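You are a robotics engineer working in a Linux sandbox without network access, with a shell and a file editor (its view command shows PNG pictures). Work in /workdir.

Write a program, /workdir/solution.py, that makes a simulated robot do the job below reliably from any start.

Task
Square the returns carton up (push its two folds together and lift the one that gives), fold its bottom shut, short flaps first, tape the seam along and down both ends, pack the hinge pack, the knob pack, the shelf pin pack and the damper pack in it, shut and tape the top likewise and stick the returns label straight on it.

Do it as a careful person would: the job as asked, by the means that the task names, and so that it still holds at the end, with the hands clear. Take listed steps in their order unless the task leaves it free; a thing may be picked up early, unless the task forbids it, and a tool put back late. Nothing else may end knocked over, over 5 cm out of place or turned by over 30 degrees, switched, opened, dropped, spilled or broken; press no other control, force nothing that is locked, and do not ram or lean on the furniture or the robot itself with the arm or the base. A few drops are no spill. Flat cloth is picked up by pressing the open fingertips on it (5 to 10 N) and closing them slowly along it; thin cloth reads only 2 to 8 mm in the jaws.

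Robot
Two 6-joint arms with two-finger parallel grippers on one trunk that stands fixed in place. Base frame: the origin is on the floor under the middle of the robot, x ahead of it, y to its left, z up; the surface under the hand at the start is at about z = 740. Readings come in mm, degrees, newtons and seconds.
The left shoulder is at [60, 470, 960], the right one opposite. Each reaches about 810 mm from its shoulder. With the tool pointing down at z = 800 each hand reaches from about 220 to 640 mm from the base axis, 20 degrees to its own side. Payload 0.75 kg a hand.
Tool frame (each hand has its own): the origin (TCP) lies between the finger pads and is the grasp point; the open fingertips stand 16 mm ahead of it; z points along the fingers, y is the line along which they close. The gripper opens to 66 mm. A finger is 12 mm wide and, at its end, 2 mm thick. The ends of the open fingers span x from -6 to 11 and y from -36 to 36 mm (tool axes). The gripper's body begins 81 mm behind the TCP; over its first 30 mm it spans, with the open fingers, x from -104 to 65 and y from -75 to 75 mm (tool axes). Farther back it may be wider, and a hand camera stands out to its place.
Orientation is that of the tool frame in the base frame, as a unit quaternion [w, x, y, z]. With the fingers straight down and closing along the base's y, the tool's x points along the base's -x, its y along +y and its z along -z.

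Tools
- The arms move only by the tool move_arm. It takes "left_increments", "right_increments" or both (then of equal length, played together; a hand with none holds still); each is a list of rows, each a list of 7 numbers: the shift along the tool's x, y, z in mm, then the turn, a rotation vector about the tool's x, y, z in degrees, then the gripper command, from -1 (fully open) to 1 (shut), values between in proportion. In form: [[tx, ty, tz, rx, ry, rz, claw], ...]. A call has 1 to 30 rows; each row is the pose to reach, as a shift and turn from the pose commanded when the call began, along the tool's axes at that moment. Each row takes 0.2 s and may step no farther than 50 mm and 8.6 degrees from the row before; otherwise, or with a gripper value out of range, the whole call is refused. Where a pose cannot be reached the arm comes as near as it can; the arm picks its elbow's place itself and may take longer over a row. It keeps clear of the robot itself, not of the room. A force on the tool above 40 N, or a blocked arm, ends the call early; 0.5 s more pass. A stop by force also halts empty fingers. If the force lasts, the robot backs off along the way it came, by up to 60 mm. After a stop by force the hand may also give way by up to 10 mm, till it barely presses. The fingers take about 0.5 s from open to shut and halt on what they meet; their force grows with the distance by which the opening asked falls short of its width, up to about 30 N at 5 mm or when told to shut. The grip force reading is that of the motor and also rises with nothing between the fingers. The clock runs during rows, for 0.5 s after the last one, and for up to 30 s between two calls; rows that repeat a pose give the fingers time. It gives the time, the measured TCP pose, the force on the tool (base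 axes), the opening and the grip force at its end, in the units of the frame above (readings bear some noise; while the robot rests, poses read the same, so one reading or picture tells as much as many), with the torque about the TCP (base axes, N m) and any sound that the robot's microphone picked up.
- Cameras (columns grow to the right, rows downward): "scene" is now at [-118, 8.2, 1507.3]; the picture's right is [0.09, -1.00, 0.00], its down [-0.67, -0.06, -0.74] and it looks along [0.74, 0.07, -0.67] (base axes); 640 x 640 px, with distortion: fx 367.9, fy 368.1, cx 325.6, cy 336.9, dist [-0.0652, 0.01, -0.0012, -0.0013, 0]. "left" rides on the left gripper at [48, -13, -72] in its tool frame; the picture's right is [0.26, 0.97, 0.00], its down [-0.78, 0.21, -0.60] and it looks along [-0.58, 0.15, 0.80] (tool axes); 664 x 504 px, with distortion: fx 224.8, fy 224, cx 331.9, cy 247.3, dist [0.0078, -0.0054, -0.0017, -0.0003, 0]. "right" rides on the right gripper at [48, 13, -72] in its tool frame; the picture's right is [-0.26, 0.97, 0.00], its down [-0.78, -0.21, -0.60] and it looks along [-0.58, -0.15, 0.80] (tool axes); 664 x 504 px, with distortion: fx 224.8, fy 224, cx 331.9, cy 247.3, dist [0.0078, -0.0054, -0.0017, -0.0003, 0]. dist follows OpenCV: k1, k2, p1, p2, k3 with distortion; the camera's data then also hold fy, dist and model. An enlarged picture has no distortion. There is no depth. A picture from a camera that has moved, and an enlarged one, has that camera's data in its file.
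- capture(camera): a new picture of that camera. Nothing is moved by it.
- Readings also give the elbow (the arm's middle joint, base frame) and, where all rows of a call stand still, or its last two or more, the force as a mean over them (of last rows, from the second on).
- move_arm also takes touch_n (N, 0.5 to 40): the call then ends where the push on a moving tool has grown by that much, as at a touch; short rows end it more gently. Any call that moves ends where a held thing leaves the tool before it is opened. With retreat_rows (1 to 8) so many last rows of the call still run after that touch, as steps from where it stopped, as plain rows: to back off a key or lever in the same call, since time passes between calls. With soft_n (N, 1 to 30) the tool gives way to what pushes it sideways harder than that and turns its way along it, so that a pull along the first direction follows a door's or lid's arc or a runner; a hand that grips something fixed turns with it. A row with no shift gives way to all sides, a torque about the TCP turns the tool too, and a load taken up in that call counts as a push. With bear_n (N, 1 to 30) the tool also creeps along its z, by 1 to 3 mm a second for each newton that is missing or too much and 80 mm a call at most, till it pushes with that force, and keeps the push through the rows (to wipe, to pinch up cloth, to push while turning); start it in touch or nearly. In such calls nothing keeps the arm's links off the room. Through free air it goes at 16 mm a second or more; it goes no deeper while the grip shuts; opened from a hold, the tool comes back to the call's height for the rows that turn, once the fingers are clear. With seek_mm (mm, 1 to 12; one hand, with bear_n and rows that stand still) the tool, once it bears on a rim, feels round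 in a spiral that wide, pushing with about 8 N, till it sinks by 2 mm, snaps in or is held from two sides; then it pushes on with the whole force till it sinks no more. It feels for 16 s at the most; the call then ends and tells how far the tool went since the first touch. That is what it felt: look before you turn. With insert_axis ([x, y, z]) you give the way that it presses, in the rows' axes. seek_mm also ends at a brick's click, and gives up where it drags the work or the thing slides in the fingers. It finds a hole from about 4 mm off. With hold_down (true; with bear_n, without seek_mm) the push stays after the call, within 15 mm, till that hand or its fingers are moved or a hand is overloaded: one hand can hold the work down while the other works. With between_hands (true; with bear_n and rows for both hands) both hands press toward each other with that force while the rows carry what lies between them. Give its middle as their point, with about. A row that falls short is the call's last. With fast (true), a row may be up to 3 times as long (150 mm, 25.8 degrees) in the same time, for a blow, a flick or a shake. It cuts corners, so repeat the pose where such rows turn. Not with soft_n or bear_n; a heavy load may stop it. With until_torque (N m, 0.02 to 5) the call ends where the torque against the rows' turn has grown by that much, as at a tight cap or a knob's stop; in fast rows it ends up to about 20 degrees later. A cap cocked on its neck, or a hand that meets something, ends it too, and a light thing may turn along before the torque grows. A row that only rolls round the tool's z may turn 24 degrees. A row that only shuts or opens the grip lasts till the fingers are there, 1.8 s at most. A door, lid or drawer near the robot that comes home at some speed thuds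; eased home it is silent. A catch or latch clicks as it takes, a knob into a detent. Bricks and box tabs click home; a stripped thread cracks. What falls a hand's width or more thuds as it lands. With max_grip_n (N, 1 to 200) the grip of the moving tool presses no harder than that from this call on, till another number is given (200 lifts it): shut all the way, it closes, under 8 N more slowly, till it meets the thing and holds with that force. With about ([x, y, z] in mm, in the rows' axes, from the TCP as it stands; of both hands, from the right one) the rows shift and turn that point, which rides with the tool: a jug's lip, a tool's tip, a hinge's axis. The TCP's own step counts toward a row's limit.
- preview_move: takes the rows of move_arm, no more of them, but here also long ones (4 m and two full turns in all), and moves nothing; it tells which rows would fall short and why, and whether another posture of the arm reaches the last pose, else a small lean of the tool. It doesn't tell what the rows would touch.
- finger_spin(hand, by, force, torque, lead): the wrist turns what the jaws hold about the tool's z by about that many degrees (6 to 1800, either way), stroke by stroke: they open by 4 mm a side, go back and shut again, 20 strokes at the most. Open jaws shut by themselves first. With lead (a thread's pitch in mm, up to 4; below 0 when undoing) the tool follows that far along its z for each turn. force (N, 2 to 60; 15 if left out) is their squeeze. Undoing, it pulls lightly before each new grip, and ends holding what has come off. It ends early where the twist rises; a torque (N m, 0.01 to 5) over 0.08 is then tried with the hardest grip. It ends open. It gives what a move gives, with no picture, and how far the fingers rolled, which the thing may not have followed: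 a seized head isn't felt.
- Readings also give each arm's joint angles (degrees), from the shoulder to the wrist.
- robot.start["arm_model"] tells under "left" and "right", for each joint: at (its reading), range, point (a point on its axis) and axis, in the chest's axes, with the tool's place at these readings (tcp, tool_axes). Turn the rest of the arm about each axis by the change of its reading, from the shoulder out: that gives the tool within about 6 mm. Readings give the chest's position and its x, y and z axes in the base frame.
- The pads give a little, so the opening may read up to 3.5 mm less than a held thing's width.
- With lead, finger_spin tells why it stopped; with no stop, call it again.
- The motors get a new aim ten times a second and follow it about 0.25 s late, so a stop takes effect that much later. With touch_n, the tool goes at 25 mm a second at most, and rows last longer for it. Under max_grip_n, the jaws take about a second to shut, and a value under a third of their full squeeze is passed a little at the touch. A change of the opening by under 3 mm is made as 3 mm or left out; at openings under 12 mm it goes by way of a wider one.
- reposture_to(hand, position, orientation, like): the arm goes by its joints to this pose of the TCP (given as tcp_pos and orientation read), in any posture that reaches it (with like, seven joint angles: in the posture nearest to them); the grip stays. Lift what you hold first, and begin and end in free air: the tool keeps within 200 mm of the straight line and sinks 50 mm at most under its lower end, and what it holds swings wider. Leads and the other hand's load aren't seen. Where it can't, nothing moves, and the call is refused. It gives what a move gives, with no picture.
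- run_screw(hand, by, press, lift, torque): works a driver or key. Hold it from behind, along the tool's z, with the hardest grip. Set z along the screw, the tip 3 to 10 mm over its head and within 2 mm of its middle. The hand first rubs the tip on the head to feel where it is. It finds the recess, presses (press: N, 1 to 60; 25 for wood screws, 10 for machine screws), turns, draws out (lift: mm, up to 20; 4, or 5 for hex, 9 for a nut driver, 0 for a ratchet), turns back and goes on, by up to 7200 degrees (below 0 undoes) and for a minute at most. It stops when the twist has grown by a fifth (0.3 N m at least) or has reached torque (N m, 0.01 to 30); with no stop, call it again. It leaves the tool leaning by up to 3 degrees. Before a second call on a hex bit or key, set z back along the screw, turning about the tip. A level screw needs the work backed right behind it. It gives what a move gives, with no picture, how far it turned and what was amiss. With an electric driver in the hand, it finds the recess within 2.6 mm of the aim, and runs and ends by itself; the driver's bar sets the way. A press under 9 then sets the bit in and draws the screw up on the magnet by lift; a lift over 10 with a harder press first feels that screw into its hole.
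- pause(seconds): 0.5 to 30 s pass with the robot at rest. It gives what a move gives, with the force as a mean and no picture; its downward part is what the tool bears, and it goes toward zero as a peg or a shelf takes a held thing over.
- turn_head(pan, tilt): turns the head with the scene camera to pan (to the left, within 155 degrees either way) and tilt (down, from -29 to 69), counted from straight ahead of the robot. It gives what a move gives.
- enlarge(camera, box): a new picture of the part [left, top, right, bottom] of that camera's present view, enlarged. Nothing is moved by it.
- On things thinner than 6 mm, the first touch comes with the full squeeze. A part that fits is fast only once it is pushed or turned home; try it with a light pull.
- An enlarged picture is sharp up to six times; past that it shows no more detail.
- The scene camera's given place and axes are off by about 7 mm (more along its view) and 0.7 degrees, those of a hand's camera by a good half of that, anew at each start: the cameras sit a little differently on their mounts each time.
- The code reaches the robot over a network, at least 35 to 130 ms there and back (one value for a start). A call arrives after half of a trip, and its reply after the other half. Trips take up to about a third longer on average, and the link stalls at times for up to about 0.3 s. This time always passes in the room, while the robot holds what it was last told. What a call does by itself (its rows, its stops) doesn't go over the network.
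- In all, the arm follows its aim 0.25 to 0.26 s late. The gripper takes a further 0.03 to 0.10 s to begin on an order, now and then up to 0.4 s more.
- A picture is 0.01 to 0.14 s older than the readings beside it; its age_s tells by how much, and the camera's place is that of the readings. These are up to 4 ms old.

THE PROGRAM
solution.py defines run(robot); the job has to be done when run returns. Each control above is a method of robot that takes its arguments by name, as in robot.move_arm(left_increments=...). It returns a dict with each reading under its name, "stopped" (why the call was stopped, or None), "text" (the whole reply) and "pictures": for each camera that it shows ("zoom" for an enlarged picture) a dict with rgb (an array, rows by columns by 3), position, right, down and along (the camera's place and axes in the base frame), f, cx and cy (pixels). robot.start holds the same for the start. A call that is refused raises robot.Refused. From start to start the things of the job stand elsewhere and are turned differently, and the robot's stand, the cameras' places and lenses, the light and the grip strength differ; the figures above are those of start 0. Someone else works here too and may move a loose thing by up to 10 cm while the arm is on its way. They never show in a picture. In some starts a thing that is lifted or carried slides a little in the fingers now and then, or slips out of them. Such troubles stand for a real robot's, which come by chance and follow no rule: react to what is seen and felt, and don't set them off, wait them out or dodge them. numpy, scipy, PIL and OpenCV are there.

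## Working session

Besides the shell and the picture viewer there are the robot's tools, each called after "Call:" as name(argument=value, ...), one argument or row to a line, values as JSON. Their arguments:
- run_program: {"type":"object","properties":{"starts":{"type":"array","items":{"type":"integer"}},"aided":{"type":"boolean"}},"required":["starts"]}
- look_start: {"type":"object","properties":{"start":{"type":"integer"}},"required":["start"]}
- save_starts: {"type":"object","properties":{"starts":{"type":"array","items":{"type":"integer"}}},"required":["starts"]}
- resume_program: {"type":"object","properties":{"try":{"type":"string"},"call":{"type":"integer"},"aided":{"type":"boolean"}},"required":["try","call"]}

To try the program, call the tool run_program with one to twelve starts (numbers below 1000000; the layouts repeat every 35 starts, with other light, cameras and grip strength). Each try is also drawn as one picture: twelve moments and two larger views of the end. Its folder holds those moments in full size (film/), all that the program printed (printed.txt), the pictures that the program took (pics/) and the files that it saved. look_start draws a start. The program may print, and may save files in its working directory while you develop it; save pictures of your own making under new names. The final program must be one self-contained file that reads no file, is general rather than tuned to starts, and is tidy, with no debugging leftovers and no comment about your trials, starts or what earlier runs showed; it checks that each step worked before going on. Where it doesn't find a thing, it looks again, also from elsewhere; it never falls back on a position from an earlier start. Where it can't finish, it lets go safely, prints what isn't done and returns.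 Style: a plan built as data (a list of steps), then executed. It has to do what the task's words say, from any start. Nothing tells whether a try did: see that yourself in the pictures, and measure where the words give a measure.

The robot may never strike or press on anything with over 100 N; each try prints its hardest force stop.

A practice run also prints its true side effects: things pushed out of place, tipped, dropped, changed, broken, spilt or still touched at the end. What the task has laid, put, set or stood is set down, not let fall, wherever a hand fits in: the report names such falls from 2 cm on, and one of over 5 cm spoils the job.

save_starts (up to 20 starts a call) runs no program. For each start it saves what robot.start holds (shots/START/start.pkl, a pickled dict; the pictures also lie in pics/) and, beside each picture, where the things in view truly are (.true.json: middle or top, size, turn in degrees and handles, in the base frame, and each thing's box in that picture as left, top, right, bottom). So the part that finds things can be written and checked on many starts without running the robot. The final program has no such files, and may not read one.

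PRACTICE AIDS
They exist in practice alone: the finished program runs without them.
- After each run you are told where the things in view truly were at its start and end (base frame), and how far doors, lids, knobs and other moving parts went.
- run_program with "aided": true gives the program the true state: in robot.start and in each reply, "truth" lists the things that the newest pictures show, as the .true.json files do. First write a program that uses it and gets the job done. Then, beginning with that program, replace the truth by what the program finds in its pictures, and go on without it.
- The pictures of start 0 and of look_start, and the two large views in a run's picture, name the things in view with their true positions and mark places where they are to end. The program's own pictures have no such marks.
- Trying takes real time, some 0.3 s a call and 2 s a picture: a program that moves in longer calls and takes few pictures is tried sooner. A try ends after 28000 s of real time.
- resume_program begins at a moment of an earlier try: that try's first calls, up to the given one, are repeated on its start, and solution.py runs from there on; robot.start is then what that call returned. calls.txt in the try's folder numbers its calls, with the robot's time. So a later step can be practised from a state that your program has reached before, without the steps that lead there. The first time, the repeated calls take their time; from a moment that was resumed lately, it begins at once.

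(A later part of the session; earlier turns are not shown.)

```bash
cd /workdir && ls && wc prog/*.py && cat prog/00_geometry.py prog/10_arm.py
```

```text
a1.py
a2.py
a3.py
a4.py
a5.py
a6.py
a7.py
a8.py
last.sh
mk.py
mont.py
my
pick_views.py
pics
prog
runs
shots
solution.py
src
start0
tools.py
  136   536  4092 prog/00_geometry.py
  157  1148  7982 prog/10_arm.py
  185  1261 10217 prog/20_vision.py
   62   480  3075 prog/30_things.py
  211  1246 10974 prog/40_rig.py
  751  4671 36340 total
"""Erects, tapes, packs, closes and labels a returns carton with two soft arms.

Lengths are in mm, angles in degrees and forces in N; places are in the base
frame unless a name says otherwise.  The job is the list of steps in PLAN, at
the end of the file.
"""
import cv2
import numpy as np
from scipy.optimize import least_squares
from scipy.spatial.transform import Rotation


class Trouble(Exception):
    """A step did not have the effect that it should have."""


class Unreachable(Trouble):
    """An arm cannot take a pose, or finds no clear way to it."""


# ------------------------------------------------------------------ geometry

X, Y, Z = np.eye(3)
TABLE = 740.0
CUBE = np.array([(x, y, z) for x in (-.5, .5) for y in (-.5, .5) for z in (-.5, .5)])


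def vec(*numbers):
    return np.array(numbers, float)


def norm(v):
    return np.linalg.norm(v, axis=-1)


def unit(v):
    return np.asarray(v, float) / norm(v)


def sin(degrees):
    return np.sin(np.radians(degrees))


def cos(degrees):
    return np.cos(np.radians(degrees))


def angle_of(x, y):
    return np.degrees(np.arctan2(y, x))


def wrap(degrees, period=360):
    return (degrees + period / 2) % period - period / 2


def turn(rotation_vector):
    """Rotation matrix of a rotation vector."""
    return cv2.Rodrigues(np.radians(np.asarray(rotation_vector, float)))[0]


def turn_of(matrix):
    """Rotation vector of a rotation matrix."""
    return np.degrees(Rotation.from_matrix(matrix).as_rotvec())


def axes(z, x=None, y=None):
    """Rotation matrix with this z axis, and its x or y axis as near as can be to the one given."""
    z = unit(z)
    x = unit(np.cross(np.cross(z, x) if y is None else y, z))
    return np.column_stack([x, np.cross(z, x), z])


class Pose:
    """A place p and a rotation R.  pose @ other chains poses, pose @ points maps points."""

    def __init__(self, p=(0, 0, 0), R=np.eye(3)):
        self.p, self.R = np.array(p, float), np.array(R, float)

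    def __matmul__(self, other):
        if isinstance(other, Pose):
            return Pose(self @ other.p, self.R @ other.R)
        return self.p + np.asarray(other, float) @ self.R.T

    def __add__(self, shift):
        return Pose(self.p + shift, self.R)

    def __sub__(self, shift):
        return Pose(self.p - shift, self.R)

    @property
    def inverse(self):
        return Pose(-self.p @ self.R, self.R.T)

    @property
    def yaw(self):
        return angle_of(*self.R[:2, 0])

    def nudged(self, change):
        """Shifted by change[:3] and turned by change[3:], in its own axes."""
        return self @ Pose(change[:3], turn(change[3:]))

    def slid(self, change):
        """Shifted by change[:2] over the table and turned by change[2] about the vertical."""
        return Pose(self.p + (change[0], change[1], 0), turn(change[2] * Z) @ self.R)

    def swung(self, rotation_vector, about):
        """Turned about an axis through the point `about`."""
        R = turn(rotation_vector)
        return Pose(about + R @ (self.p - about), R @ self.R)

    def toward(self, other, share):
        return Pose(self.p + share * (other.p - self.p), self.R @ turn(share * turn_of(self.R.T @ other.R)))


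def placing(point, at, R):
    """The pose with rotation R that brings its own `point` to the place `at`."""
    return Pose(np.asarray(at, float) - R @ np.asarray(point, float), R)


def block(centre, size):
    """Corners of a box."""
    return np.asarray(centre, float) + CUBE * size


def drum(centre, radius, height, sides=24):
    """Corners of a prism that stands for an upright cylinder."""
    around = np.arange(sides) * 360 / sides
    rim = radius * np.column_stack([cos(around), sin(around), 0 * around])
    return np.asarray(centre, float) + np.vstack([rim - Z * height / 2, rim + Z * height / 2])


def box_distance(box, points):
    """Signed distance of points from a box, given as (pose of its middle, size)."""
    pose, size = box
    beyond = np.abs((points - pose.p) @ pose.R) - np.asarray(size) / 2
    return norm(np.maximum(beyond, 0)) + np.minimum(beyond.max(-1), 0)
# ---------------------------------------------------------------------- arms

HANDS = ("left", "right")
OPEN = 66.0
TIP = vec(3, 0, 15.5)  # the end of the shut fingers, in the tool frame
LINKS = [vec(0, 0, 0), vec(59.55, 0, 300), vec(0, 0, 200), vec(0, 0, 100), vec(0, 0, 104.7), vec(0, 0, 95.1)]
LIMITS = np.array([(-175, 175), (-104, 70), (16, 178), (-175, 175), (-105, 126), (-175, 175)], float)
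LINK_WEIGHTS = [(1, vec(21, 0, 226), 7.7), (2, vec(0, 0, 106), 3.1), (3, vec(0, 0, 51), 4.0),
                (4, vec(0, 0, 47), 1.1), (5, vec(-12, 0, -15), 5.9)]
STIFFNESS = vec(1.08, 5.0, 5.0, 1.35, 2.0, 0.6)  # N m for each degree that a joint is off its aim
REST = vec(0, -15, 95, 0, 90, 0)  # a posture that leaves the table free


def joint_turns(axis, degrees):
    """Rotation matrices about the y or z axis for an array of angles."""
    i, j = (0, 1) if axis == 2 else (2, 0)
    R = np.zeros(np.shape(degrees) + (3, 3))
    R[..., axis, axis] = 1
    R[..., i, i] = R[..., j, j] = cos(degrees)
    R[..., j, i] = sin(degrees)
    R[..., i, j] = -R[..., j, i]
    return R


class Arm:
    """One arm: its kinematics, what its readings are off by, and what it was last told.

    Joint angles are always as the motors read them; poses are where the tool truly is.
    """

    def __init__(self, name):
        self.name = name
        self.side = 1 if name == "right" else -1
        self.shoulder = vec(60, -470 * self.side, 960)
        self.error = np.zeros(12)  # joint zeros, then shift and turn of the shoulder
        self.camera = None  # pose of the hand's camera in the tool frame
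        self.joints = REST  # as last read
        self.goal = REST  # where they should be
        self.aim = REST  # what the motors were told, to get them there
        self.drift = np.zeros(6)  # the way that each joint last went, from -1 to 1
        self.effort = np.zeros(6)  # joint torques with which the tool is pressing
        self.opening = OPEN
        self.load = None  # (weight, its place in the tool frame)
        self.carried = np.zeros((0, 4))  # balls around what the hand holds, in the tool frame

    def chain(self, q):
        """Joint places (the last is the TCP), joint axes and link rotations for postures q."""
        places, joint_axes, links = [self.shoulder + 0 * q[..., :3]], [], []
        R = np.eye(3)
        for k, axis in enumerate((2, 1, 1, 2, 1, 2)):
            sign = self.side if axis == 2 else 1
            R = R @ joint_turns(axis, sign * q[..., k])
            joint_axes.append(sign * R[..., axis])
            links.append(R)
            places.append(places[-1] + R @ LINKS[k])
        return np.array(places), np.array(joint_axes), links

    def nominal(self, q):
        places, _, links = self.chain(q)
        return Pose(places[-1], links[-1])

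    def footing(self, error):
        return placing(self.shoulder, self.shoulder + error[6:9], turn(error[9:]))

    def pose_at(self, q, error=None):
        error = self.error if error is None else error
        return self.footing(error) @ self.nominal(q + error[:6])

    @property
    def pose(self):
        return self.pose_at(self.joints)

    @property
    def target(self):
        return self.pose_at(self.goal)

    def nominal_postures(self, pose):
        """The two wrist postures that give a pose; none if it is too far off."""
        wrist = pose.p - pose.R[:, 2] * (LINKS[4][2] + LINKS[5][2]) - self.shoulder
        upper, fore, span = norm(LINKS[1]), LINKS[2][2] + LINKS[3][2], norm(wrist)
        if not 20 < span < upper + fore:
            return []
        crook = angle_of(LINKS[1][2], LINKS[1][0])
        waist = angle_of(*wrist[:2])
        lift = np.degrees(np.arccos((upper ** 2 + span ** 2 - fore ** 2) / (2 * upper * span)))
        shoulder = angle_of(wrist[2], norm(wrist[:2])) - lift - crook
        elbow = 180 + crook - np.degrees(np.arccos((upper ** 2 + fore ** 2 - span ** 2) / (2 * upper * fore)))
        M = (turn(waist * Z) @ turn((shoulder + elbow) * Y)).T @ pose.R
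        roll, spin = angle_of(M[0, 2], M[1, 2]), angle_of(-M[2, 0], M[2, 1])
        bend = angle_of(M[2, 2], norm(M[:2, 2]))
        return [vec(self.side * waist, shoulder, elbow, self.side * wrap(roll + flip), sign * bend,
                    self.side * wrap(spin + flip)) for flip, sign in ((0, 1), (180, -1))]

    def postures(self, pose, margin=3):
        """The postures within the joints' ranges that bring the tool to a pose."""
        found = [q - self.error[:6] for q in self.nominal_postures(self.footing(self.error).inverse @ pose)]
        return [q for q in found if np.all((q > LIMITS[:, 0] + margin) & (q < LIMITS[:, 1] - margin))]

    def posture(self, pose, near):
        found = self.postures(pose)
        if not found:
            raise Unreachable(f"the {self.name} hand cannot reach {pose.p.round()}")
        return min(found, key=lambda q: np.abs(q - near).sum())

    def track(self, q, poses):
        """Postures, close together, that take the tool from posture q straight through the poses."""
        way = [q]
        for pose in poses:
            start = self.pose_at(way[-1])
            count = int(max(norm(pose.p - start.p) / 12, norm(turn_of(start.R.T @ pose.R)) / 4)) + 1
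            for k in range(count):
                way.append(self.posture(start.toward(pose, (k + 1) / count), way[-1]))
                if np.abs(way[-1] - way[-2]).max() > 35:
                    raise Unreachable(f"the {self.name} wrist would have to flip on the way")
        return np.array(way)

    def torques(self, q, force, at):
        """Joint torques of a force on the tool point `at`."""
        places, joint_axes, links = self.chain(q)
        return np.cross(joint_axes, places[-1] + links[-1] @ at - places[:-1]) @ force / 1000

    def lag(self, q, drift):
        """How far weight and friction keep the joints off their aim."""
        places, joint_axes, links = self.chain(q)
        own = np.zeros(6)
        for k, point, weight in LINK_WEIGHTS:
            lever = np.cross(joint_axes, places[k] + links[k] @ point - places[:-1])
            own[:k + 1] -= weight * lever[:k + 1, 2] / 1000
        extra = self.torques(q, -self.load[0] * Z, self.load[1]) if self.load else np.zeros(6)
        sag = vec(0, .26, 0, 0, 0, 0) + vec(0, .12, .12, .75, .2, .5) * own + extra / STIFFNESS
        friction = vec(.12, .29, .1, .13, .12, .18) + vec(0, .08, .08, .15, .1, 0) * np.abs(own + extra)
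        return sag - drift * friction

    def hand_balls(self, opening):
        """Balls (x, y, z, radius) that cover the hand and what it holds, in the tool frame."""
        fingers = [(x, side * (opening / 2 + y), z, r) for side in (-1, 1)
                   for x, y, z, r in ((3, 1, 11, 4.5), (2, 4, -2, 8), (0, 8, -19, 13), (0, 13, -40, 17), (0, 13, -65, 18))]
        rail = [(x, y, -98, 18) for x in (-16, 16) for y in (-52, -26, 0, 26, 52)]
        rest = [(51, 13 * self.side, -76, 14), (-79, 0, -106, 29), (-45, 0, -115, 18),
                (0, 0, -135, 30), (0, 0, -168, 32), (0, 0, -200, 40)]
        return np.vstack([fingers + rail + rest, self.carried])

    def balls(self, q, opening=None):
        """Centres (for each posture in q) and radii of balls that cover the hand and the forearm."""
        places, _, links = self.chain(np.atleast_2d(q) + self.error[:6])
        hand = self.hand_balls(self.opening if opening is None else opening)
        along = np.linspace(0, .88, 8)[:, None]
        centres = np.concatenate([places[-1][:, None] + hand[:, :3] @ links[-1].transpose(0, 2, 1),
                                  places[2][:, None] * (1 - along) + places[4][:, None] * along], axis=1)
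        return self.footing(self.error) @ centres, np.r_[hand[:, 3], np.full(len(along), 36)]


class Press:
    """A waypoint at which the tool's point `at` is also to press with a force."""

    def __init__(self, pose, force, at=TIP):
        self.pose, self.force, self.at = pose, np.asarray(force, float), at
```

```bash
cd /workdir && cat prog/20_vision.py prog/30_things.py prog/40_rig.py
```

```text
# -------------------------------------------------------------------- vision

COLOURS = {  # hue from, hue to, saturation from, saturation to; after white balance
    "card": (24, 38, .23, .6), "tape": (22, 35, .57, 1), "brown": (20, 38, .23, 1), "warm": (-12, 36, .36, 1),
    "yellow": (37, 50, .4, 1), "red": (-12, 14, .36, 1), "green": (115, 150, .22, 1), "blue": (205, 226, .32, 1),
}


class View:
    """A picture with its camera.  Shapes are lists of convex solids, each an array of corners."""

    def __init__(self, picture, balance=None):
        frame = np.column_stack([picture["right"], picture["down"], picture["along"]])
        self.told = self.pose = Pose(picture["position"], Rotation.from_matrix(frame).as_matrix())
        self.lens = np.array([[picture["f"], 0, picture["cx"]],
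                              [0, picture.get("fy", picture["f"]), picture["cy"]], [0, 0, 1]])
        self.distortion = np.array(picture.get("dist", np.zeros(5)), float)
        self.rgb = picture["rgb"]
        self.balance = self.grey() if balance is None else balance
        even = cv2.GaussianBlur((self.rgb / self.balance / 255).astype(np.float32), (0, 0), .7)
        self.hue, self.saturation, self.value = cv2.split(cv2.cvtColor(even, cv2.COLOR_RGB2HSV))
        self.masks = {}

    def grey(self):
        """The camera's colour cast, from the many grey pixels."""
        pixels = self.rgb.reshape(-1, 3)[::7].astype(float)
        level = pixels.mean(1)
        plain = (level > 60) & (pixels.max(1) < 250) & (np.ptp(pixels, axis=1) < .3 * level)
        return np.median(pixels[plain] / level[plain, None], axis=0) if plain.sum() > 100 else np.ones(3)

    def mask(self, colour):
        """From 0 to 1 for each pixel: how far it has this colour."""
        if colour not in self.masks:
            if colour == "dark":
                found = (self.value < .27) & (self.saturation < .3) | (self.value < .1)
            else:
                first, last, pale, deep = COLOURS[colour]
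                found = (((self.hue - first) % 360 < last - first) & (self.value > .1)
                         & (self.saturation > pale) & (self.saturation <= deep))
            self.masks[colour] = cv2.GaussianBlur(found.astype(np.float32), (0, 0), .8)
        return self.masks[colour]

    def pixels(self, points):
        seen = (np.asarray(points, float) - self.pose.p) @ self.pose.R
        depth = np.maximum(seen[..., 2], 5)
        x, y = seen[..., 0] / depth, seen[..., 1] / depth
        k1, k2, p1, p2, _ = self.distortion
        r2 = np.minimum(x * x + y * y, 3.5)
        gain = 1 + k1 * r2 + k2 * r2 ** 2
        bent = np.stack([x * gain + 2 * p1 * x * y + p2 * (r2 + 2 * x * x),
                         y * gain + p1 * (r2 + 2 * y * y) + 2 * p2 * x * y], -1)
        return bent * self.lens.diagonal()[:2] + self.lens[:2, 2]

    def on_level(self, pixels, z):
        """Where the rays through these pixels meet the level z."""
        flat = cv2.undistortPoints(np.asarray(pixels, float).reshape(-1, 1, 2), self.lens, self.distortion)[:, 0]
        rays = np.column_stack([flat, np.ones(len(flat))]) @ self.pose.R.T
        return self.pose.p + rays * (z - self.pose.p[2]) / np.minimum(rays[:, 2:], -1e-3)

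    @staticmethod
    def sample(image, pixels, outside=0.0):
        grid = np.clip(pixels, -1e4, 1e4).astype(np.float32).reshape(-1, pixels.shape[-2], 2)
        values = cv2.remap(image, grid[..., 0], grid[..., 1], cv2.INTER_LINEAR, borderValue=outside)
        return values.reshape(pixels.shape[:-1])

    def silhouette(self, shape):
        image = np.zeros(self.value.shape, np.uint8)
        for solid in shape:
            corners = np.round(np.clip(self.pixels(solid), -5000, 5000) * 8).astype(np.int32)
            cv2.fillConvexPoly(image, cv2.convexHull(corners), 1, shift=3)
        return image > 0

    def outline(self, shape, step):
        """Points on a shape's outline: (the two corners they lie between, share, pixel, outward normal)."""
        corners = np.vstack(shape)
        at, depth = self.pixels(corners), (corners - self.pose.p) @ self.pose.R[:, 2]
        hulls, rows, first = [], [], 0
        for owner, solid in enumerate(shape):
            hull = first + cv2.convexHull(at[first:first + len(solid)].astype(np.float32), returnPoints=False).ravel()
            hulls.append(hull)
            first += len(solid)
            for a, b in zip(hull, np.roll(hull, -1)):
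                count = min(int(norm(at[a] - at[b]) / step + .5), 60) if depth[hull].min() > 15 else 0
                rows += [(a, b, owner, (k + .5) / count) for k in range(count)]
        rows = np.array(rows).reshape(-1, 4)
        ends, owners, share = rows[:, :2].astype(int), rows[:, 2], rows[:, 3:]
        pixel = self.pixels(corners[ends[:, 0]] * (1 - share) + corners[ends[:, 1]] * share)
        edge = at[ends[:, 1]] - at[ends[:, 0]]
        normal = edge[:, ::-1] * (1, -1) / norm(edge)[:, None]
        free = np.all((pixel > 3) & (pixel < np.array(self.value.shape[::-1]) - 4), axis=1)
        slot = 7 * self.lens[0, 0] / depth[ends].mean(1)[:, None]
        for owner, hull in enumerate(hulls):
            side = np.roll(at[hull], -1, 0) - at[hull]
            for beyond in (.5, slot):
                ray = (pixel + normal * beyond)[:, None] - at[hull]
                free &= (owners == owner) | np.any(ray[..., 0] * side[:, 1] >= ray[..., 1] * side[:, 0], axis=1)
        return ends[free], share[free], pixel[free], normal[free]

    def match(self, shape, colour, reach, step=6):
        """A shape's outline points, moved to the nearest edge of the colour; hidden ones are left out."""
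        ends, share, pixel, normal = self.outline(shape, step)
        if not len(pixel):
            return ends, share, pixel, normal
        offsets = np.arange(-reach - 3, reach + 4.)
        line = pixel[:, None] + normal[:, None] * offsets[:, None]
        inside = self.sample(self.mask(colour), line)
        hidden = self.sample(self.mask("dark"), line + 4 * normal[:, None], 1.0)
        edge = (inside[:, 1:-6] > .5) & (inside[:, 3:-4] >= .5) & (inside[:, 4:-3] < .5) & (inside[:, 7:] < .5)
        row, column = np.arange(len(pixel)), np.argmin(np.where(edge, np.abs(offsets[3:-4] + .5), 1e9), axis=1)
        good = edge[row, column] & (hidden[row, column + 3] < .3)
        before, after = inside[row, column + 3], inside[row, column + 4]
        offset = offsets[column + 3] + (before - .5) / np.maximum(before - after, 1e-3)
        return ends[good], share[good], (pixel + normal * offset[:, None])[good], normal[good]

    def misfit(self, shape, match):
        """Distances in pixels between a shape's outline and the edges matched to it."""
        ends, share, pixel, normal = match
        corners = np.vstack(shape)
        return ((self.pixels(corners[ends[:, 0]] * (1 - share) + corners[ends[:, 1]] * share) - pixel) * normal).sum(1)

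    def blobs(self, colour, least=60):
        """Patches of a colour with their holes filled, the largest first."""
        found = cv2.morphologyEx((self.mask(colour) > .5).astype(np.uint8), cv2.MORPH_CLOSE, np.ones((3, 3)))
        outlines = cv2.findContours(found, cv2.RETR_EXTERNAL, cv2.CHAIN_APPROX_SIMPLE)[0]
        return [cv2.drawContours(np.zeros_like(found), [outline], 0, 1, -1) > 0
                for outline in sorted(outlines, key=cv2.contourArea, reverse=True)[:12]
                if cv2.contourArea(outline) > least]


def fit_outlines(sights, spread, reaches=(16, 10, 6, 3), start=None):
    """Finds the numbers x for which the shapes lie on the edges that the pictures show.

    sights(x) lists (view, shape, colour) and may also move the views' cameras;
    spread tells how far from 0 each number is expected to be.
    Gives x, the number of edge points that fit, and how uncertain each number is.
    """
    spread = np.asarray(spread, float)
    x = np.zeros(len(spread)) if start is None else start
    for reach in reaches:
        matches = [view.match(shape, colour, reach) for view, shape, colour in sights(x)]
        scale = reach / 3

        def errors(trial):
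            gaps = [view.misfit(shape, match) for (view, shape, _), match in zip(sights(trial), matches)]
            gaps = np.concatenate(gaps) / scale
            return np.r_[np.sign(gaps) * np.sqrt(np.log1p(gaps ** 2)), trial / spread]

        result = least_squares(errors, x, x_scale=spread, max_nfev=6, method="trf")
        x = result.x
    doubt = np.sqrt(np.linalg.inv(result.jac.T @ result.jac).diagonal())
    return x, int(np.sum(np.abs(result.fun[:-len(x)]) < 1)), doubt


def moved(pose, shape):
    return [pose @ solid for solid in shape]


def find_on_table(view, shape, colour, rest, yaws, seed=None, anchor=(0, 0, 0)):
    """The pose of a thing that lies as `rest` does, but anywhere on the table; None if it isn't seen.

    Each patch of the colour `seed` is tried as the place of the thing's point `anchor`.
    """
    dark, best = view.mask("dark") > .5, (.6, None)
    patches = view.blobs(colour)
    for blob in view.blobs(seed) if seed else patches:
        place = view.on_level(np.argwhere(blob).mean(0)[::-1], (rest @ anchor)[2])[0]
        if not (100 < place[0] < 800 and -900 < place[1] < 700):
            continue
        guesses = [placing(anchor, place, turn(yaw * Z) @ rest.R) for yaw in yaws]
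        shadows = [view.silhouette(moved(guess, shape)) for guess in guesses]
        if not .15 < blob.sum() / max(shadows[0].sum(), 1) < 2.5:
            continue

        def overlap(shadow):
            seen = np.any([blob] + [p for p in patches if (p & shadow).sum() > .5 * p.sum()], axis=0)
            return (shadow & seen).sum() / ((shadow | seen).sum() - .7 * (shadow & dark & ~seen).sum())

        guess = guesses[np.argmax([overlap(shadow) for shadow in shadows])]
        wide = int(np.clip(np.sqrt(blob.sum()) / 5, 6, 40))
        change = fit_outlines(lambda x: [(view, moved(guess.slid(x), shape), colour)], (40, 40, 30),
                              (wide, wide, wide // 2, 4, 3))[0]
        score = overlap(view.silhouette(moved(guess.slid(change), shape)))
        if score > best[0]:
            best = score, guess.slid(change)
    return best[1]
# -------------------------------------------------------------------- things

# The carton's frame: origin in its middle, x along the long walls, z toward the end that is worked on.
LENGTH, WIDTH, HEIGHT, CARD, FLAP = 240.0, 170.0, 101.0, 3.6, 86.5
FLAT = 2.0  # the angle between the walls of the flat carton
LYING = axes(-X, x=-Y)  # on a long wall, with its bottom toward the robot

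PACKS = {  # colour, size
    "hinge pack": ("blue", vec(95, 55, 38)),
    "knob pack": ("green", vec(80, 50, 36)),
    "shelf pin pack": ("yellow", vec(65, 45, 30)),
    "damper pack": ("red", vec(75, 45, 32)),
}

# The gun's frame: origin in the roller's middle, x from the handle to the nose, z along the roller.
ROLLER, ROLL = 12.0, 54.3  # radii
ROLL_AT, HANDLE_AT, HANDLE = vec(-104.7, 60.3, 0), vec(-229.8, 33.3, 0), vec(129.4, 20.4, 30.6)
GUN_SHAPE = [np.vstack([block(HANDLE_AT, HANDLE - 5 * (1 - e)) for e in np.eye(3)]), drum(ROLL_AT, ROLL, 48)]
GUN_LEVEL = TABLE + 29

LABEL = vec(114, 76, .4)  # its x runs from the free end into the feeder
LABEL_LEVEL = TABLE + 75

FINGER = np.array([(-1.4, 0, 15.2), (8, 0, 15.2), (-1.4, 2, 15.2), (8, 2, 15.2),
                   (-14.3, 3.2, -22), (12, 3.2, -22), (-10, 17.6, -22), (15.8, 17.6, -22)]) + Y * OPEN / 2

FURNITURE = {
    "table": (Pose((600, 0, TABLE - 100)), (1200, 2400, 200)),
    "platform": (Pose((-130, 0, 770)), (610, 1400, 100)),
    "left mount": (Pose((40, 470, 880)), (190, 170, 200)),
    "right mount": (Pose((40, -470, 880)), (190, 170, 200)),
}


def carton_shape(corner=90.0, upper=(0, 0, 0, 0), lower=(0, 0, 0, 0)):
    """Walls and flaps.  The walls go round from the one at -y; a flap's angle is 90 when it is shut."""
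    slant = vec(cos(corner), sin(corner), 0)
    folds = [(a * LENGTH * X + b * WIDTH * slant) / 2 for a, b in ((-1, -1), (1, -1), (1, 1), (-1, 1))]
    shape = []
    for k, (start, end) in enumerate(zip(folds, folds[1:] + folds[:1])):
        wall = Pose((start + end) / 2, axes(Z, x=end - start)) @ Pose(-Y * CARD / 2)
        length, height = norm(end - start), HEIGHT - 2 * CARD * (k % 2)
        shape.append(wall @ block((0, 0, 0), (length, CARD, height)))
        for up, fold in ((1, upper[k]), (-1, lower[k])):
            hinge = wall @ Pose(up * Z * height / 2, turn(-up * fold * X))
            shape.append(hinge @ block(up * Z * FLAP / 2, (length - 6, CARD, FLAP)))
    return shape


def lying_level(corner):
    """Height of the middle of a carton that lies on a long wall."""
    return TABLE + CARD + WIDTH / 2 * sin(corner)


LOOKS = {  # how find_on_table knows each thing
    "carton": dict(shape=carton_shape(FLAT), colour="card", rest=Pose(Z * lying_level(FLAT), LYING),
                   yaws=range(-80, 81, 10)),
    "tape gun": dict(shape=GUN_SHAPE, colour="warm", rest=Pose(Z * GUN_LEVEL), yaws=range(0, 360, 8),
                     seed="tape", anchor=ROLL_AT),
    **{name: dict(shape=[block((0, 0, 0), size)], colour=colour, rest=Pose(Z * (TABLE + size[2] / 2)),
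                  yaws=range(0, 180, 15)) for name, (colour, size) in PACKS.items()},
}
# ----------------------------------------------------------------- the robot

class Rig:
    """Moves the two arms through true poses and takes pictures with true camera poses."""

    def __init__(self, robot):
        self.robot = robot
        self.arms = {hand: Arm(hand) for hand in HANDS}
        self.left, self.right = self.arms["left"], self.arms["right"]
        self.obstacles = dict(FURNITURE)
        self.head_error = np.zeros(6)
        self.overview = None  # the last whole view of the scene camera
        self.balance = {}
        self.chance = np.random.default_rng(0)
        self.read(robot.start)
        for arm in self.arms.values():
            arm.goal = arm.aim = arm.joints

    def call(self, control, **arguments):
        reply = getattr(self.robot, control)(**arguments)
        self.read(reply)
        return reply

    def read(self, reply):
        if "left_tcp_pos" not in reply:
            return
        self.readings = {key: value for key, value in reply.items() if key != "pictures"}
        for hand, arm in self.arms.items():
            rough = np.delete(reply[hand + "_joint angles"], 2)
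            told = Pose(reply[hand + "_tcp_pos"], Rotation.from_quat(np.roll(reply[hand + "_orientation"], -1)).as_matrix())
            finer = [q for q in arm.nominal_postures(told) if np.abs(q - rough).max() < .5]
            arm.joints = (finer[0] + rough) / 2 if finer else rough

    def width(self, hand):
        return self.readings[hand + "_gripper_width"]

    # Moving

    def relax(self, hand):
        """Aims an arm at where it is, so that it presses on nothing and its aim is known exactly."""
        arm = self.arms[hand]
        arm.goal, arm.effort, arm.drift = arm.joints, np.zeros(6), np.zeros(6)
        arm.aim = arm.joints - arm.lag(arm.joints, arm.drift)
        pose = arm.nominal(arm.aim)
        try:
            self.call("reposture_to", hand=hand, position=pose.p.tolist(), like=np.insert(arm.aim, 2, 0).tolist(),
                      orientation=np.roll(Rotation.from_matrix(pose.R).as_quat(), 1).tolist())
        except self.robot.Refused:
            arm.aim = arm.joints

    def play(self, rows, **options):
        """Sends rows of motor aims to the arms.  Raises Trouble if the robot stops short."""
        arguments = {}
        for hand, aims in rows.items():
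            arm = self.arms[hand]
            steps = [arm.nominal(arm.aim).inverse @ arm.nominal(aim) for aim in aims]
            claw = 1 - 2 * arm.opening / OPEN
            arguments[hand + "_increments"] = [np.r_[step.p, turn_of(step.R), claw].tolist() for step in steps]
        reply = self.call("move_arm", **arguments, **options)
        reason = reply["stopped"] or next((key for key in reply if "out of reach" in key), None)
        for hand, aims in rows.items():
            self.arms[hand].aim = aims[-1]
            if reason:
                self.relax(hand)
        if reason:
            raise Trouble(f"a move ended early ({reason})")

    def move(self, speed=150, dwell=0, **paths):
        """Takes one or both hands through waypoints, in step with each other.

        A waypoint is a Pose or a Press, reached on a straight line, or a posture, reached by the joints.
        """
        paths = {hand: path if isinstance(path, list) else [path] for hand, path in paths.items()}
        states = {hand: [np.r_[self.arms[hand].goal, self.arms[hand].effort]] for hand in paths}
        for k in range(max(map(len, paths.values()))):
            legs = {hand: self.leg(self.arms[hand], states[hand][-1], path[min(k, len(path) - 1)])
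                    for hand, path in paths.items()}
            shares = np.linspace(0, 1, max(map(len, legs.values())))[1:]
            for hand, leg in legs.items():
                states[hand] += list(resample(leg, np.linspace(0, 1, len(leg)), shares))
        states = {hand: np.array(way) for hand, way in states.items()}
        clock = np.r_[0, np.cumsum(np.max([self.rows_for(self.arms[hand], way, speed)
                                           for hand, way in states.items()], axis=0))]
        calls = int(clock[-1] / (26 - dwell)) + 1
        for k in range(calls):
            times = clock[-1] / calls * (k + eased(clock[-1] / calls))
            rows = {hand: [self.aim_for(self.arms[hand], state) for state in resample(way, clock, times)]
                    for hand, way in states.items()}
            self.play({hand: aims + aims[-1:] * dwell * (k == calls - 1) for hand, aims in rows.items()})

    @staticmethod
    def leg(arm, state, waypoint):
        """Postures and pressing torques, side by side, from a state to a waypoint."""
        if isinstance(waypoint, np.ndarray):
            way = np.linspace(state[:6], waypoint, int(np.abs(waypoint - state[:6]).max() / 2) + 2)
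        else:
            way = arm.track(state[:6], [waypoint.pose if isinstance(waypoint, Press) else waypoint])
        effort = arm.torques(way[-1], waypoint.force, waypoint.at) if isinstance(waypoint, Press) else np.zeros(6)
        return np.hstack([way, np.linspace(state[6:], effort, len(way))])

    @staticmethod
    def rows_for(arm, states, speed):
        """How many rows of 0.2 s each step between states is to take."""
        aims = states[:, :6] + states[:, 6:] / STIFFNESS
        places, _, links = arm.chain(aims)
        turned = norm(turn_of(links[-1][:-1].transpose(0, 2, 1) @ links[-1][1:]))
        return np.max([norm(np.diff(places[-1], axis=0)) / min(speed / 5, 32), turned / min(speed / 12, 6.2),
                       np.abs(np.diff(aims, axis=0)).max(1) / 12], axis=0) + 1e-6

    @staticmethod
    def aim_for(arm, state):
        """The motor aim that brings the joints to a state against weight and friction."""
        arm.drift = np.clip(arm.drift + np.clip((state[:6] - arm.goal) / .15, -1.2, 1.2), -1, 1)
        arm.goal, arm.effort = state[:6], state[6:]
        aim = arm.goal - arm.lag(arm.goal, arm.drift) + arm.effort / STIFFNESS
        return np.clip(aim, LIMITS[:, 0] + .5, LIMITS[:, 1] - .5)

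    def grip(self, force=200, **openings):
        """Sets the opening of one or both hands."""
        for hand, opening in openings.items():
            self.arms[hand].opening = opening
        self.play({hand: [self.arms[hand].aim] * 3 for hand in openings}, max_grip_n=force)

    # Keeping clear

    def clearance(self, hand, postures, ignore=(), opening=None):
        """For each posture, the least distance of the arm from the obstacles and from the other arm."""
        centres, radii = self.arms[hand].balls(postures, opening)
        gaps = [box_distance(box, centres) for name, box in self.obstacles.items() if name not in ignore]
        for other in self.arms.values():
            if other.name != hand and other.name not in ignore:
                others, other_radii = other.balls(other.goal)
                gaps.append((norm(centres[:, :, None] - others[0]) - other_radii).min(-1) - 10)
        return (np.min(gaps, axis=0) - radii).min(-1)

    def way_is_clear(self, hand, corners, margin=28):
        """Whether a way through postures keeps a margin, or near its ends as much as they have."""
        way = np.vstack([np.linspace(a, b, int(np.abs(b - a).max() / 3) + 2) for a, b in zip(corners, corners[1:])])
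        centres = self.arms[hand].balls(way)[0]
        gone = np.r_[0, np.cumsum(norm(np.diff(centres, axis=0)).max(1))]
        gaps = self.clearance(hand, way)
        needed = np.minimum(gaps[0] - 2 + .15 * gone, gaps[-1] - 2 + .15 * (gone[-1] - gone))
        return np.all(gaps > np.minimum(needed, margin))

    def route(self, hand, end):
        """Postures that lead an arm clear of everything to the posture `end`."""
        arm = self.arms[hand]

        def raised(q, height):
            above = arm.postures(arm.pose_at(q) + height * Z)
            near = [p for p in above if np.abs(p - q).max() < 70]
            return near[0] if near else np.clip(q - vec(0, height / 8, 0, 0, 0, 0), *(LIMITS + (4, -4)).T)

        start = arm.goal
        vias = [[]] + [[raised(start, height), raised(end, height)] for height in (50, 100, 170, 250)]
        for spread in np.repeat((10, 20, 30, 45), 50):
            pair = [q + self.chance.normal(size=6) * spread * vec(.8, .7, .7, 1, 1, 1) - vec(.4, .6, 0, 0, 0, 0) * spread
                    for q in (start, end)]
            vias.append([np.clip(q, *(LIMITS + (4, -4)).T) for q in pair])
        for via in vias:
            if self.way_is_clear(hand, [start, *via, end]):
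                return [*via, end]
        raise Unreachable(f"the {hand} arm has no clear way to {arm.pose_at(end).p.round()}")

    def posture_for(self, hand, poses):
        """A posture at the first pose from which the arm can go on through the others."""
        arm = self.arms[hand]
        poses = [pose.pose if isinstance(pose, Press) else pose for pose in poses]
        for q in sorted(arm.postures(poses[0]), key=lambda q: abs(q[3]) + .3 * np.abs(q - arm.goal).max()):
            try:
                arm.track(q, poses[1:])
                return q
            except Unreachable:
                continue
        raise Unreachable(f"the {hand} hand cannot work at {poses[-1].p.round()}")

    def travel(self, hand, goal, then=()):
        """Takes a hand through free air to a posture, or to a pose from which it can follow `then`."""
        end = goal if isinstance(goal, np.ndarray) else self.posture_for(hand, [goal, *then])
        if np.abs(end - self.arms[hand].goal).max() > .05:
            self.move(speed=200, **{hand: self.route(hand, end)})

    # Looking

    def look(self, camera="scene", at=None, span=500):
        """A new view; with `at`, of the scene camera enlarged to show `span` mm around that place."""
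        if at is None:
            view = View(self.call("capture", camera=camera)["pictures"][camera], self.balance.get(camera))
        else:
            whole = self.overview
            size = len(whole.value)
            half = min(span / 2 * whole.lens[0, 0] / (whole.pose.inverse @ at)[2], size / 2)
            middle = np.clip(whole.pixels(at), half, size - half)
            box = [int(edge) for edge in np.r_[middle - half, middle + half]]
            view = View(self.call("enlarge", camera=camera, box=box)["pictures"]["zoom"], whole.balance)
        if camera == "scene":
            view.pose = view.told.nudged(self.head_error)
            self.overview = view if at is None else self.overview
        elif self.arms[camera].camera:
            view.pose = self.arms[camera].pose @ self.arms[camera].camera
        return view


def resample(rows, times, new_times):
    return np.column_stack([np.interp(new_times, times, column) for column in np.transpose(rows)])


def eased(rows):
    """Shares of a way that takes this many rows at full speed, with a gentle start and stop."""
    speeds = np.r_[.5, np.ones(int(np.ceil(max(rows - 1.3, 0)))), .55, .25]
    return np.cumsum(speeds) / speeds.sum()
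```

```bash
cd /workdir && cat tools.py mont.py last.sh mk.py; ls runs runs/* | head -60; df -h . | tail -1
```

```text
import sys,glob,pickle,json,cv2
sys.path.insert(0,'/workdir/src')
from x_lib import *
from mont import mont
print=builtins.print
np.set_printoptions(precision=2,suppress=True,linewidth=170)
def rd(n): return glob.glob(f'/workdir/runs/{n:03d}_*')[0] if isinstance(n,int) else f'/workdir/runs/{n[0]:03d}_start{n[1]}'
def ld(n,name): return pickle.load(open(f'{rd(n)}/{name}.pkl','rb'))
def proj(c,P):
    d=np.atleast_2d(np.asarray(P,float))-c['position']; z=d@np.array(c['along']); x=d@np.array(c['right'])/z; y=d@np.array(c['down'])/z
    if 'dist' in c:
        k1,k2,p1,p2,k3=c['dist']; r2=x*x+y*y; g=1+k1*r2+k2*r2**2+k3*r2**3
        x,y=x*g+2*p1*x*y+p2*(r2+2*x*x),y*g+p1*(r2+2*y*y)+2*p2*x*y
    return np.c_[c['cx']+c['f']*x,c['cy']+c.get('fy',c['f'])*y]
def ray(c,uv):
    uv=np.atleast_2d(np.asarray(uv,float))
    K=np.array([[c['f'],0,c['cx']],[0,c.get('fy',c['f']),c['cy']],[0,0,1]])
    xy=cv2.undistortPoints(uv[:,None],K,np.array(c.get('dist',np.zeros(5)),float))[:,0]
    return xy[:,:1]*np.array(c['right'])+xy[:,1:]*np.array(c['down'])+np.array(c['along'])
def onz(c,uv,z):
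    d=ray(c,uv); return c['position']+d*((z-c['position'][2])/d[:,2:])
def poly(im,c,P,col=(0,255,0),closed=True):
    P=np.array(P,float); Q=np.vstack([P,P[:1]]) if closed else P
    D=np.vstack([np.linspace(a,b,10) for a,b in zip(Q[:-1],Q[1:])])
    cv2.polylines(im,[np.round(proj(c,D)*16).astype(np.int32)],False,col,1,cv2.LINE_AA,4)
def sheet(ims,cols,w=None,out='/workdir/my/m.png'):
    if w: ims=[cv2.resize(i,(w,int(i.shape[0]*w/i.shape[1])),interpolation=cv2.INTER_AREA) for i in ims]
    W=max(i.shape[1] for i in ims);H=max(i.shape[0] for i in ims)
    M=np.zeros((H*((len(ims)+cols-1)//cols),W*cols,3),np.uint8)
    for k,i in enumerate(ims): M[(k//cols)*H:(k//cols)*H+i.shape[0],(k%cols)*W:(k%cols)*W+i.shape[1]]=i
    Image.fromarray(M).save(out)
def states(n): return [json.loads(l) for l in open(rd(n)+'/state.jsonl')]
def rect(c,o,ex,ey,xr,yr,s=3,grid=10):
    xs=np.arange(xr[0],xr[1],1/s); ys=np.arange(yr[1],yr[0],-1/s)
    G=np.array(o,float)+xs[None,:,None]*np.array(ex,float)+ys[:,None,None]*np.array(ey,float)
    uv=proj(c,G.reshape(-1,3)).reshape(len(ys),len(xs),2).astype(np.float32)
    im=cv2.remap(c['rgb'],uv[...,0],uv[...,1],cv2.INTER_CUBIC)
    if grid:
        for x in range(int(np.ceil(xr[0]/grid))*grid,xr[1],grid):
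            for y in range(int(np.ceil(yr[0]/grid))*grid,yr[1],grid):
                cv2.circle(im,(int((x-xr[0])*s),int((yr[1]-y)*s)),2 if x%50==0 and y%50==0 else 0,(0,255,255),-1)
                if x%50==0 and y%50==0: cv2.putText(im,f'{x},{y}',(int((x-xr[0])*s)+2,int((yr[1]-y)*s)-2),0,.35,(0,255,255))
    return im

def plot(sets,cols,W=320,H=240):
    ims=[]
    for title,*series in sets:
        im=np.full((H,W,3),255,np.uint8); A=np.vstack([np.c_[x,y] for x,y in series]); lo,hi=A.min(0),A.max(0); d=(hi-lo)*.05+1e-9; lo=lo-d; hi=hi+d
        f=lambda x,y:(int((x-lo[0])/(hi[0]-lo[0])*W),int(H-(y-lo[1])/(hi[1]-lo[1])*H))
        cv2.line(im,f(0,lo[1]),f(0,hi[1]),(200,200,200)); cv2.line(im,f(lo[0],0),f(hi[0],0),(200,200,200)); cv2.rectangle(im,(0,0),(W-1,H-1),(0,0,0))
        for (x,y),col in zip(series,[(255,0,0),(0,150,0),(0,0,255),(200,150,0),(0,180,180),(180,0,180)]*9):
            for a,b in zip(x,y): cv2.circle(im,f(a,b),2,col,-1)
        cv2.putText(im,f'{title} x[{lo[0]:.2f},{hi[0]:.2f}] y[{lo[1]:.2f},{hi[1]:.2f}]',(3,12),0,.4,(0,0,0)); ims.append(im)
    sheet(ims,cols)
exec(open('/workdir/src/x_vis.py').read())
import sys
from PIL import Image
def mont(files,out,cols=2,w=None):
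    ims=[Image.open(f).convert('RGB') for f in files]
    if w: ims=[i.resize((w,int(i.height*w/i.width)),Image.LANCZOS) for i in ims]
    W=max(i.width for i in ims);H=max(i.height for i in ims)
    M=Image.new('RGB',(W*cols,H*((len(ims)+cols-1)//cols)))
    for k,i in enumerate(ims): M.paste(i,((k%cols)*W,(k//cols)*H))
    M.save(out)
if __name__=='__main__':
    mont(sys.argv[4:],sys.argv[1],int(sys.argv[2]),int(sys.argv[3]) or None)
d=$(ls -d /workdir/runs/* | sort -V | tail -1); cd $d; c=$1; w=$2; shift; shift; python3 ../../mont.py ../../my/m.png $c $w $(for f in "$@"; do ls -v $f.png; done); cut -c1-260 log.txt | tail -${N:-40}; date
import sys,json
src=open('src/x_lib.py').read()
st=None
if len(sys.argv)>2:
    import glob
    d=glob.glob(f'runs/{int(sys.argv[2]):03d}_*')[0]
    for l in open(d+'/state.jsonl'):
        j=json.loads(l)
        if j['n']==int(sys.argv[3]): st=j; st.pop('r')
    assert st; print(d)
open('solution.py','w').write(src+f'\nSTATE={st!r}\n'+open(f'src/{sys.argv[1]}.py').read())
runs:
003_start0
004_start0
005_start0
006_start0
007_start0
007_start35
007_start70

runs/003_start0:
calls.txt
carton.png
feed.png
film
film.png
gun.png
leaf.png
leaf1.png
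leaf2.png
leaf3.png
leaf4.png
leaf5.png
printed.txt
solution.py

runs/004_start0:
c0.pkl
c0.png
c1.pkl
c1.png
c2.pkl
c2.png
c3.pkl
c3.png
c4.pkl
c4.png
calls.txt
cz0.pkl
cz0.png
cz1.pkl
cz1.png
cz2.pkl
cz2.png
cz3.pkl
cz3.png
cz4.pkl
cz4.png
film
film.png
g0.pkl
g0.png
g1.pkl
g1.png
g2.pkl
g2.png
g3.pkl
g3.png
g4.pkl
g4.png
gz0.pkl
/dev/vda        252G  1.8G   80G   3% /
```

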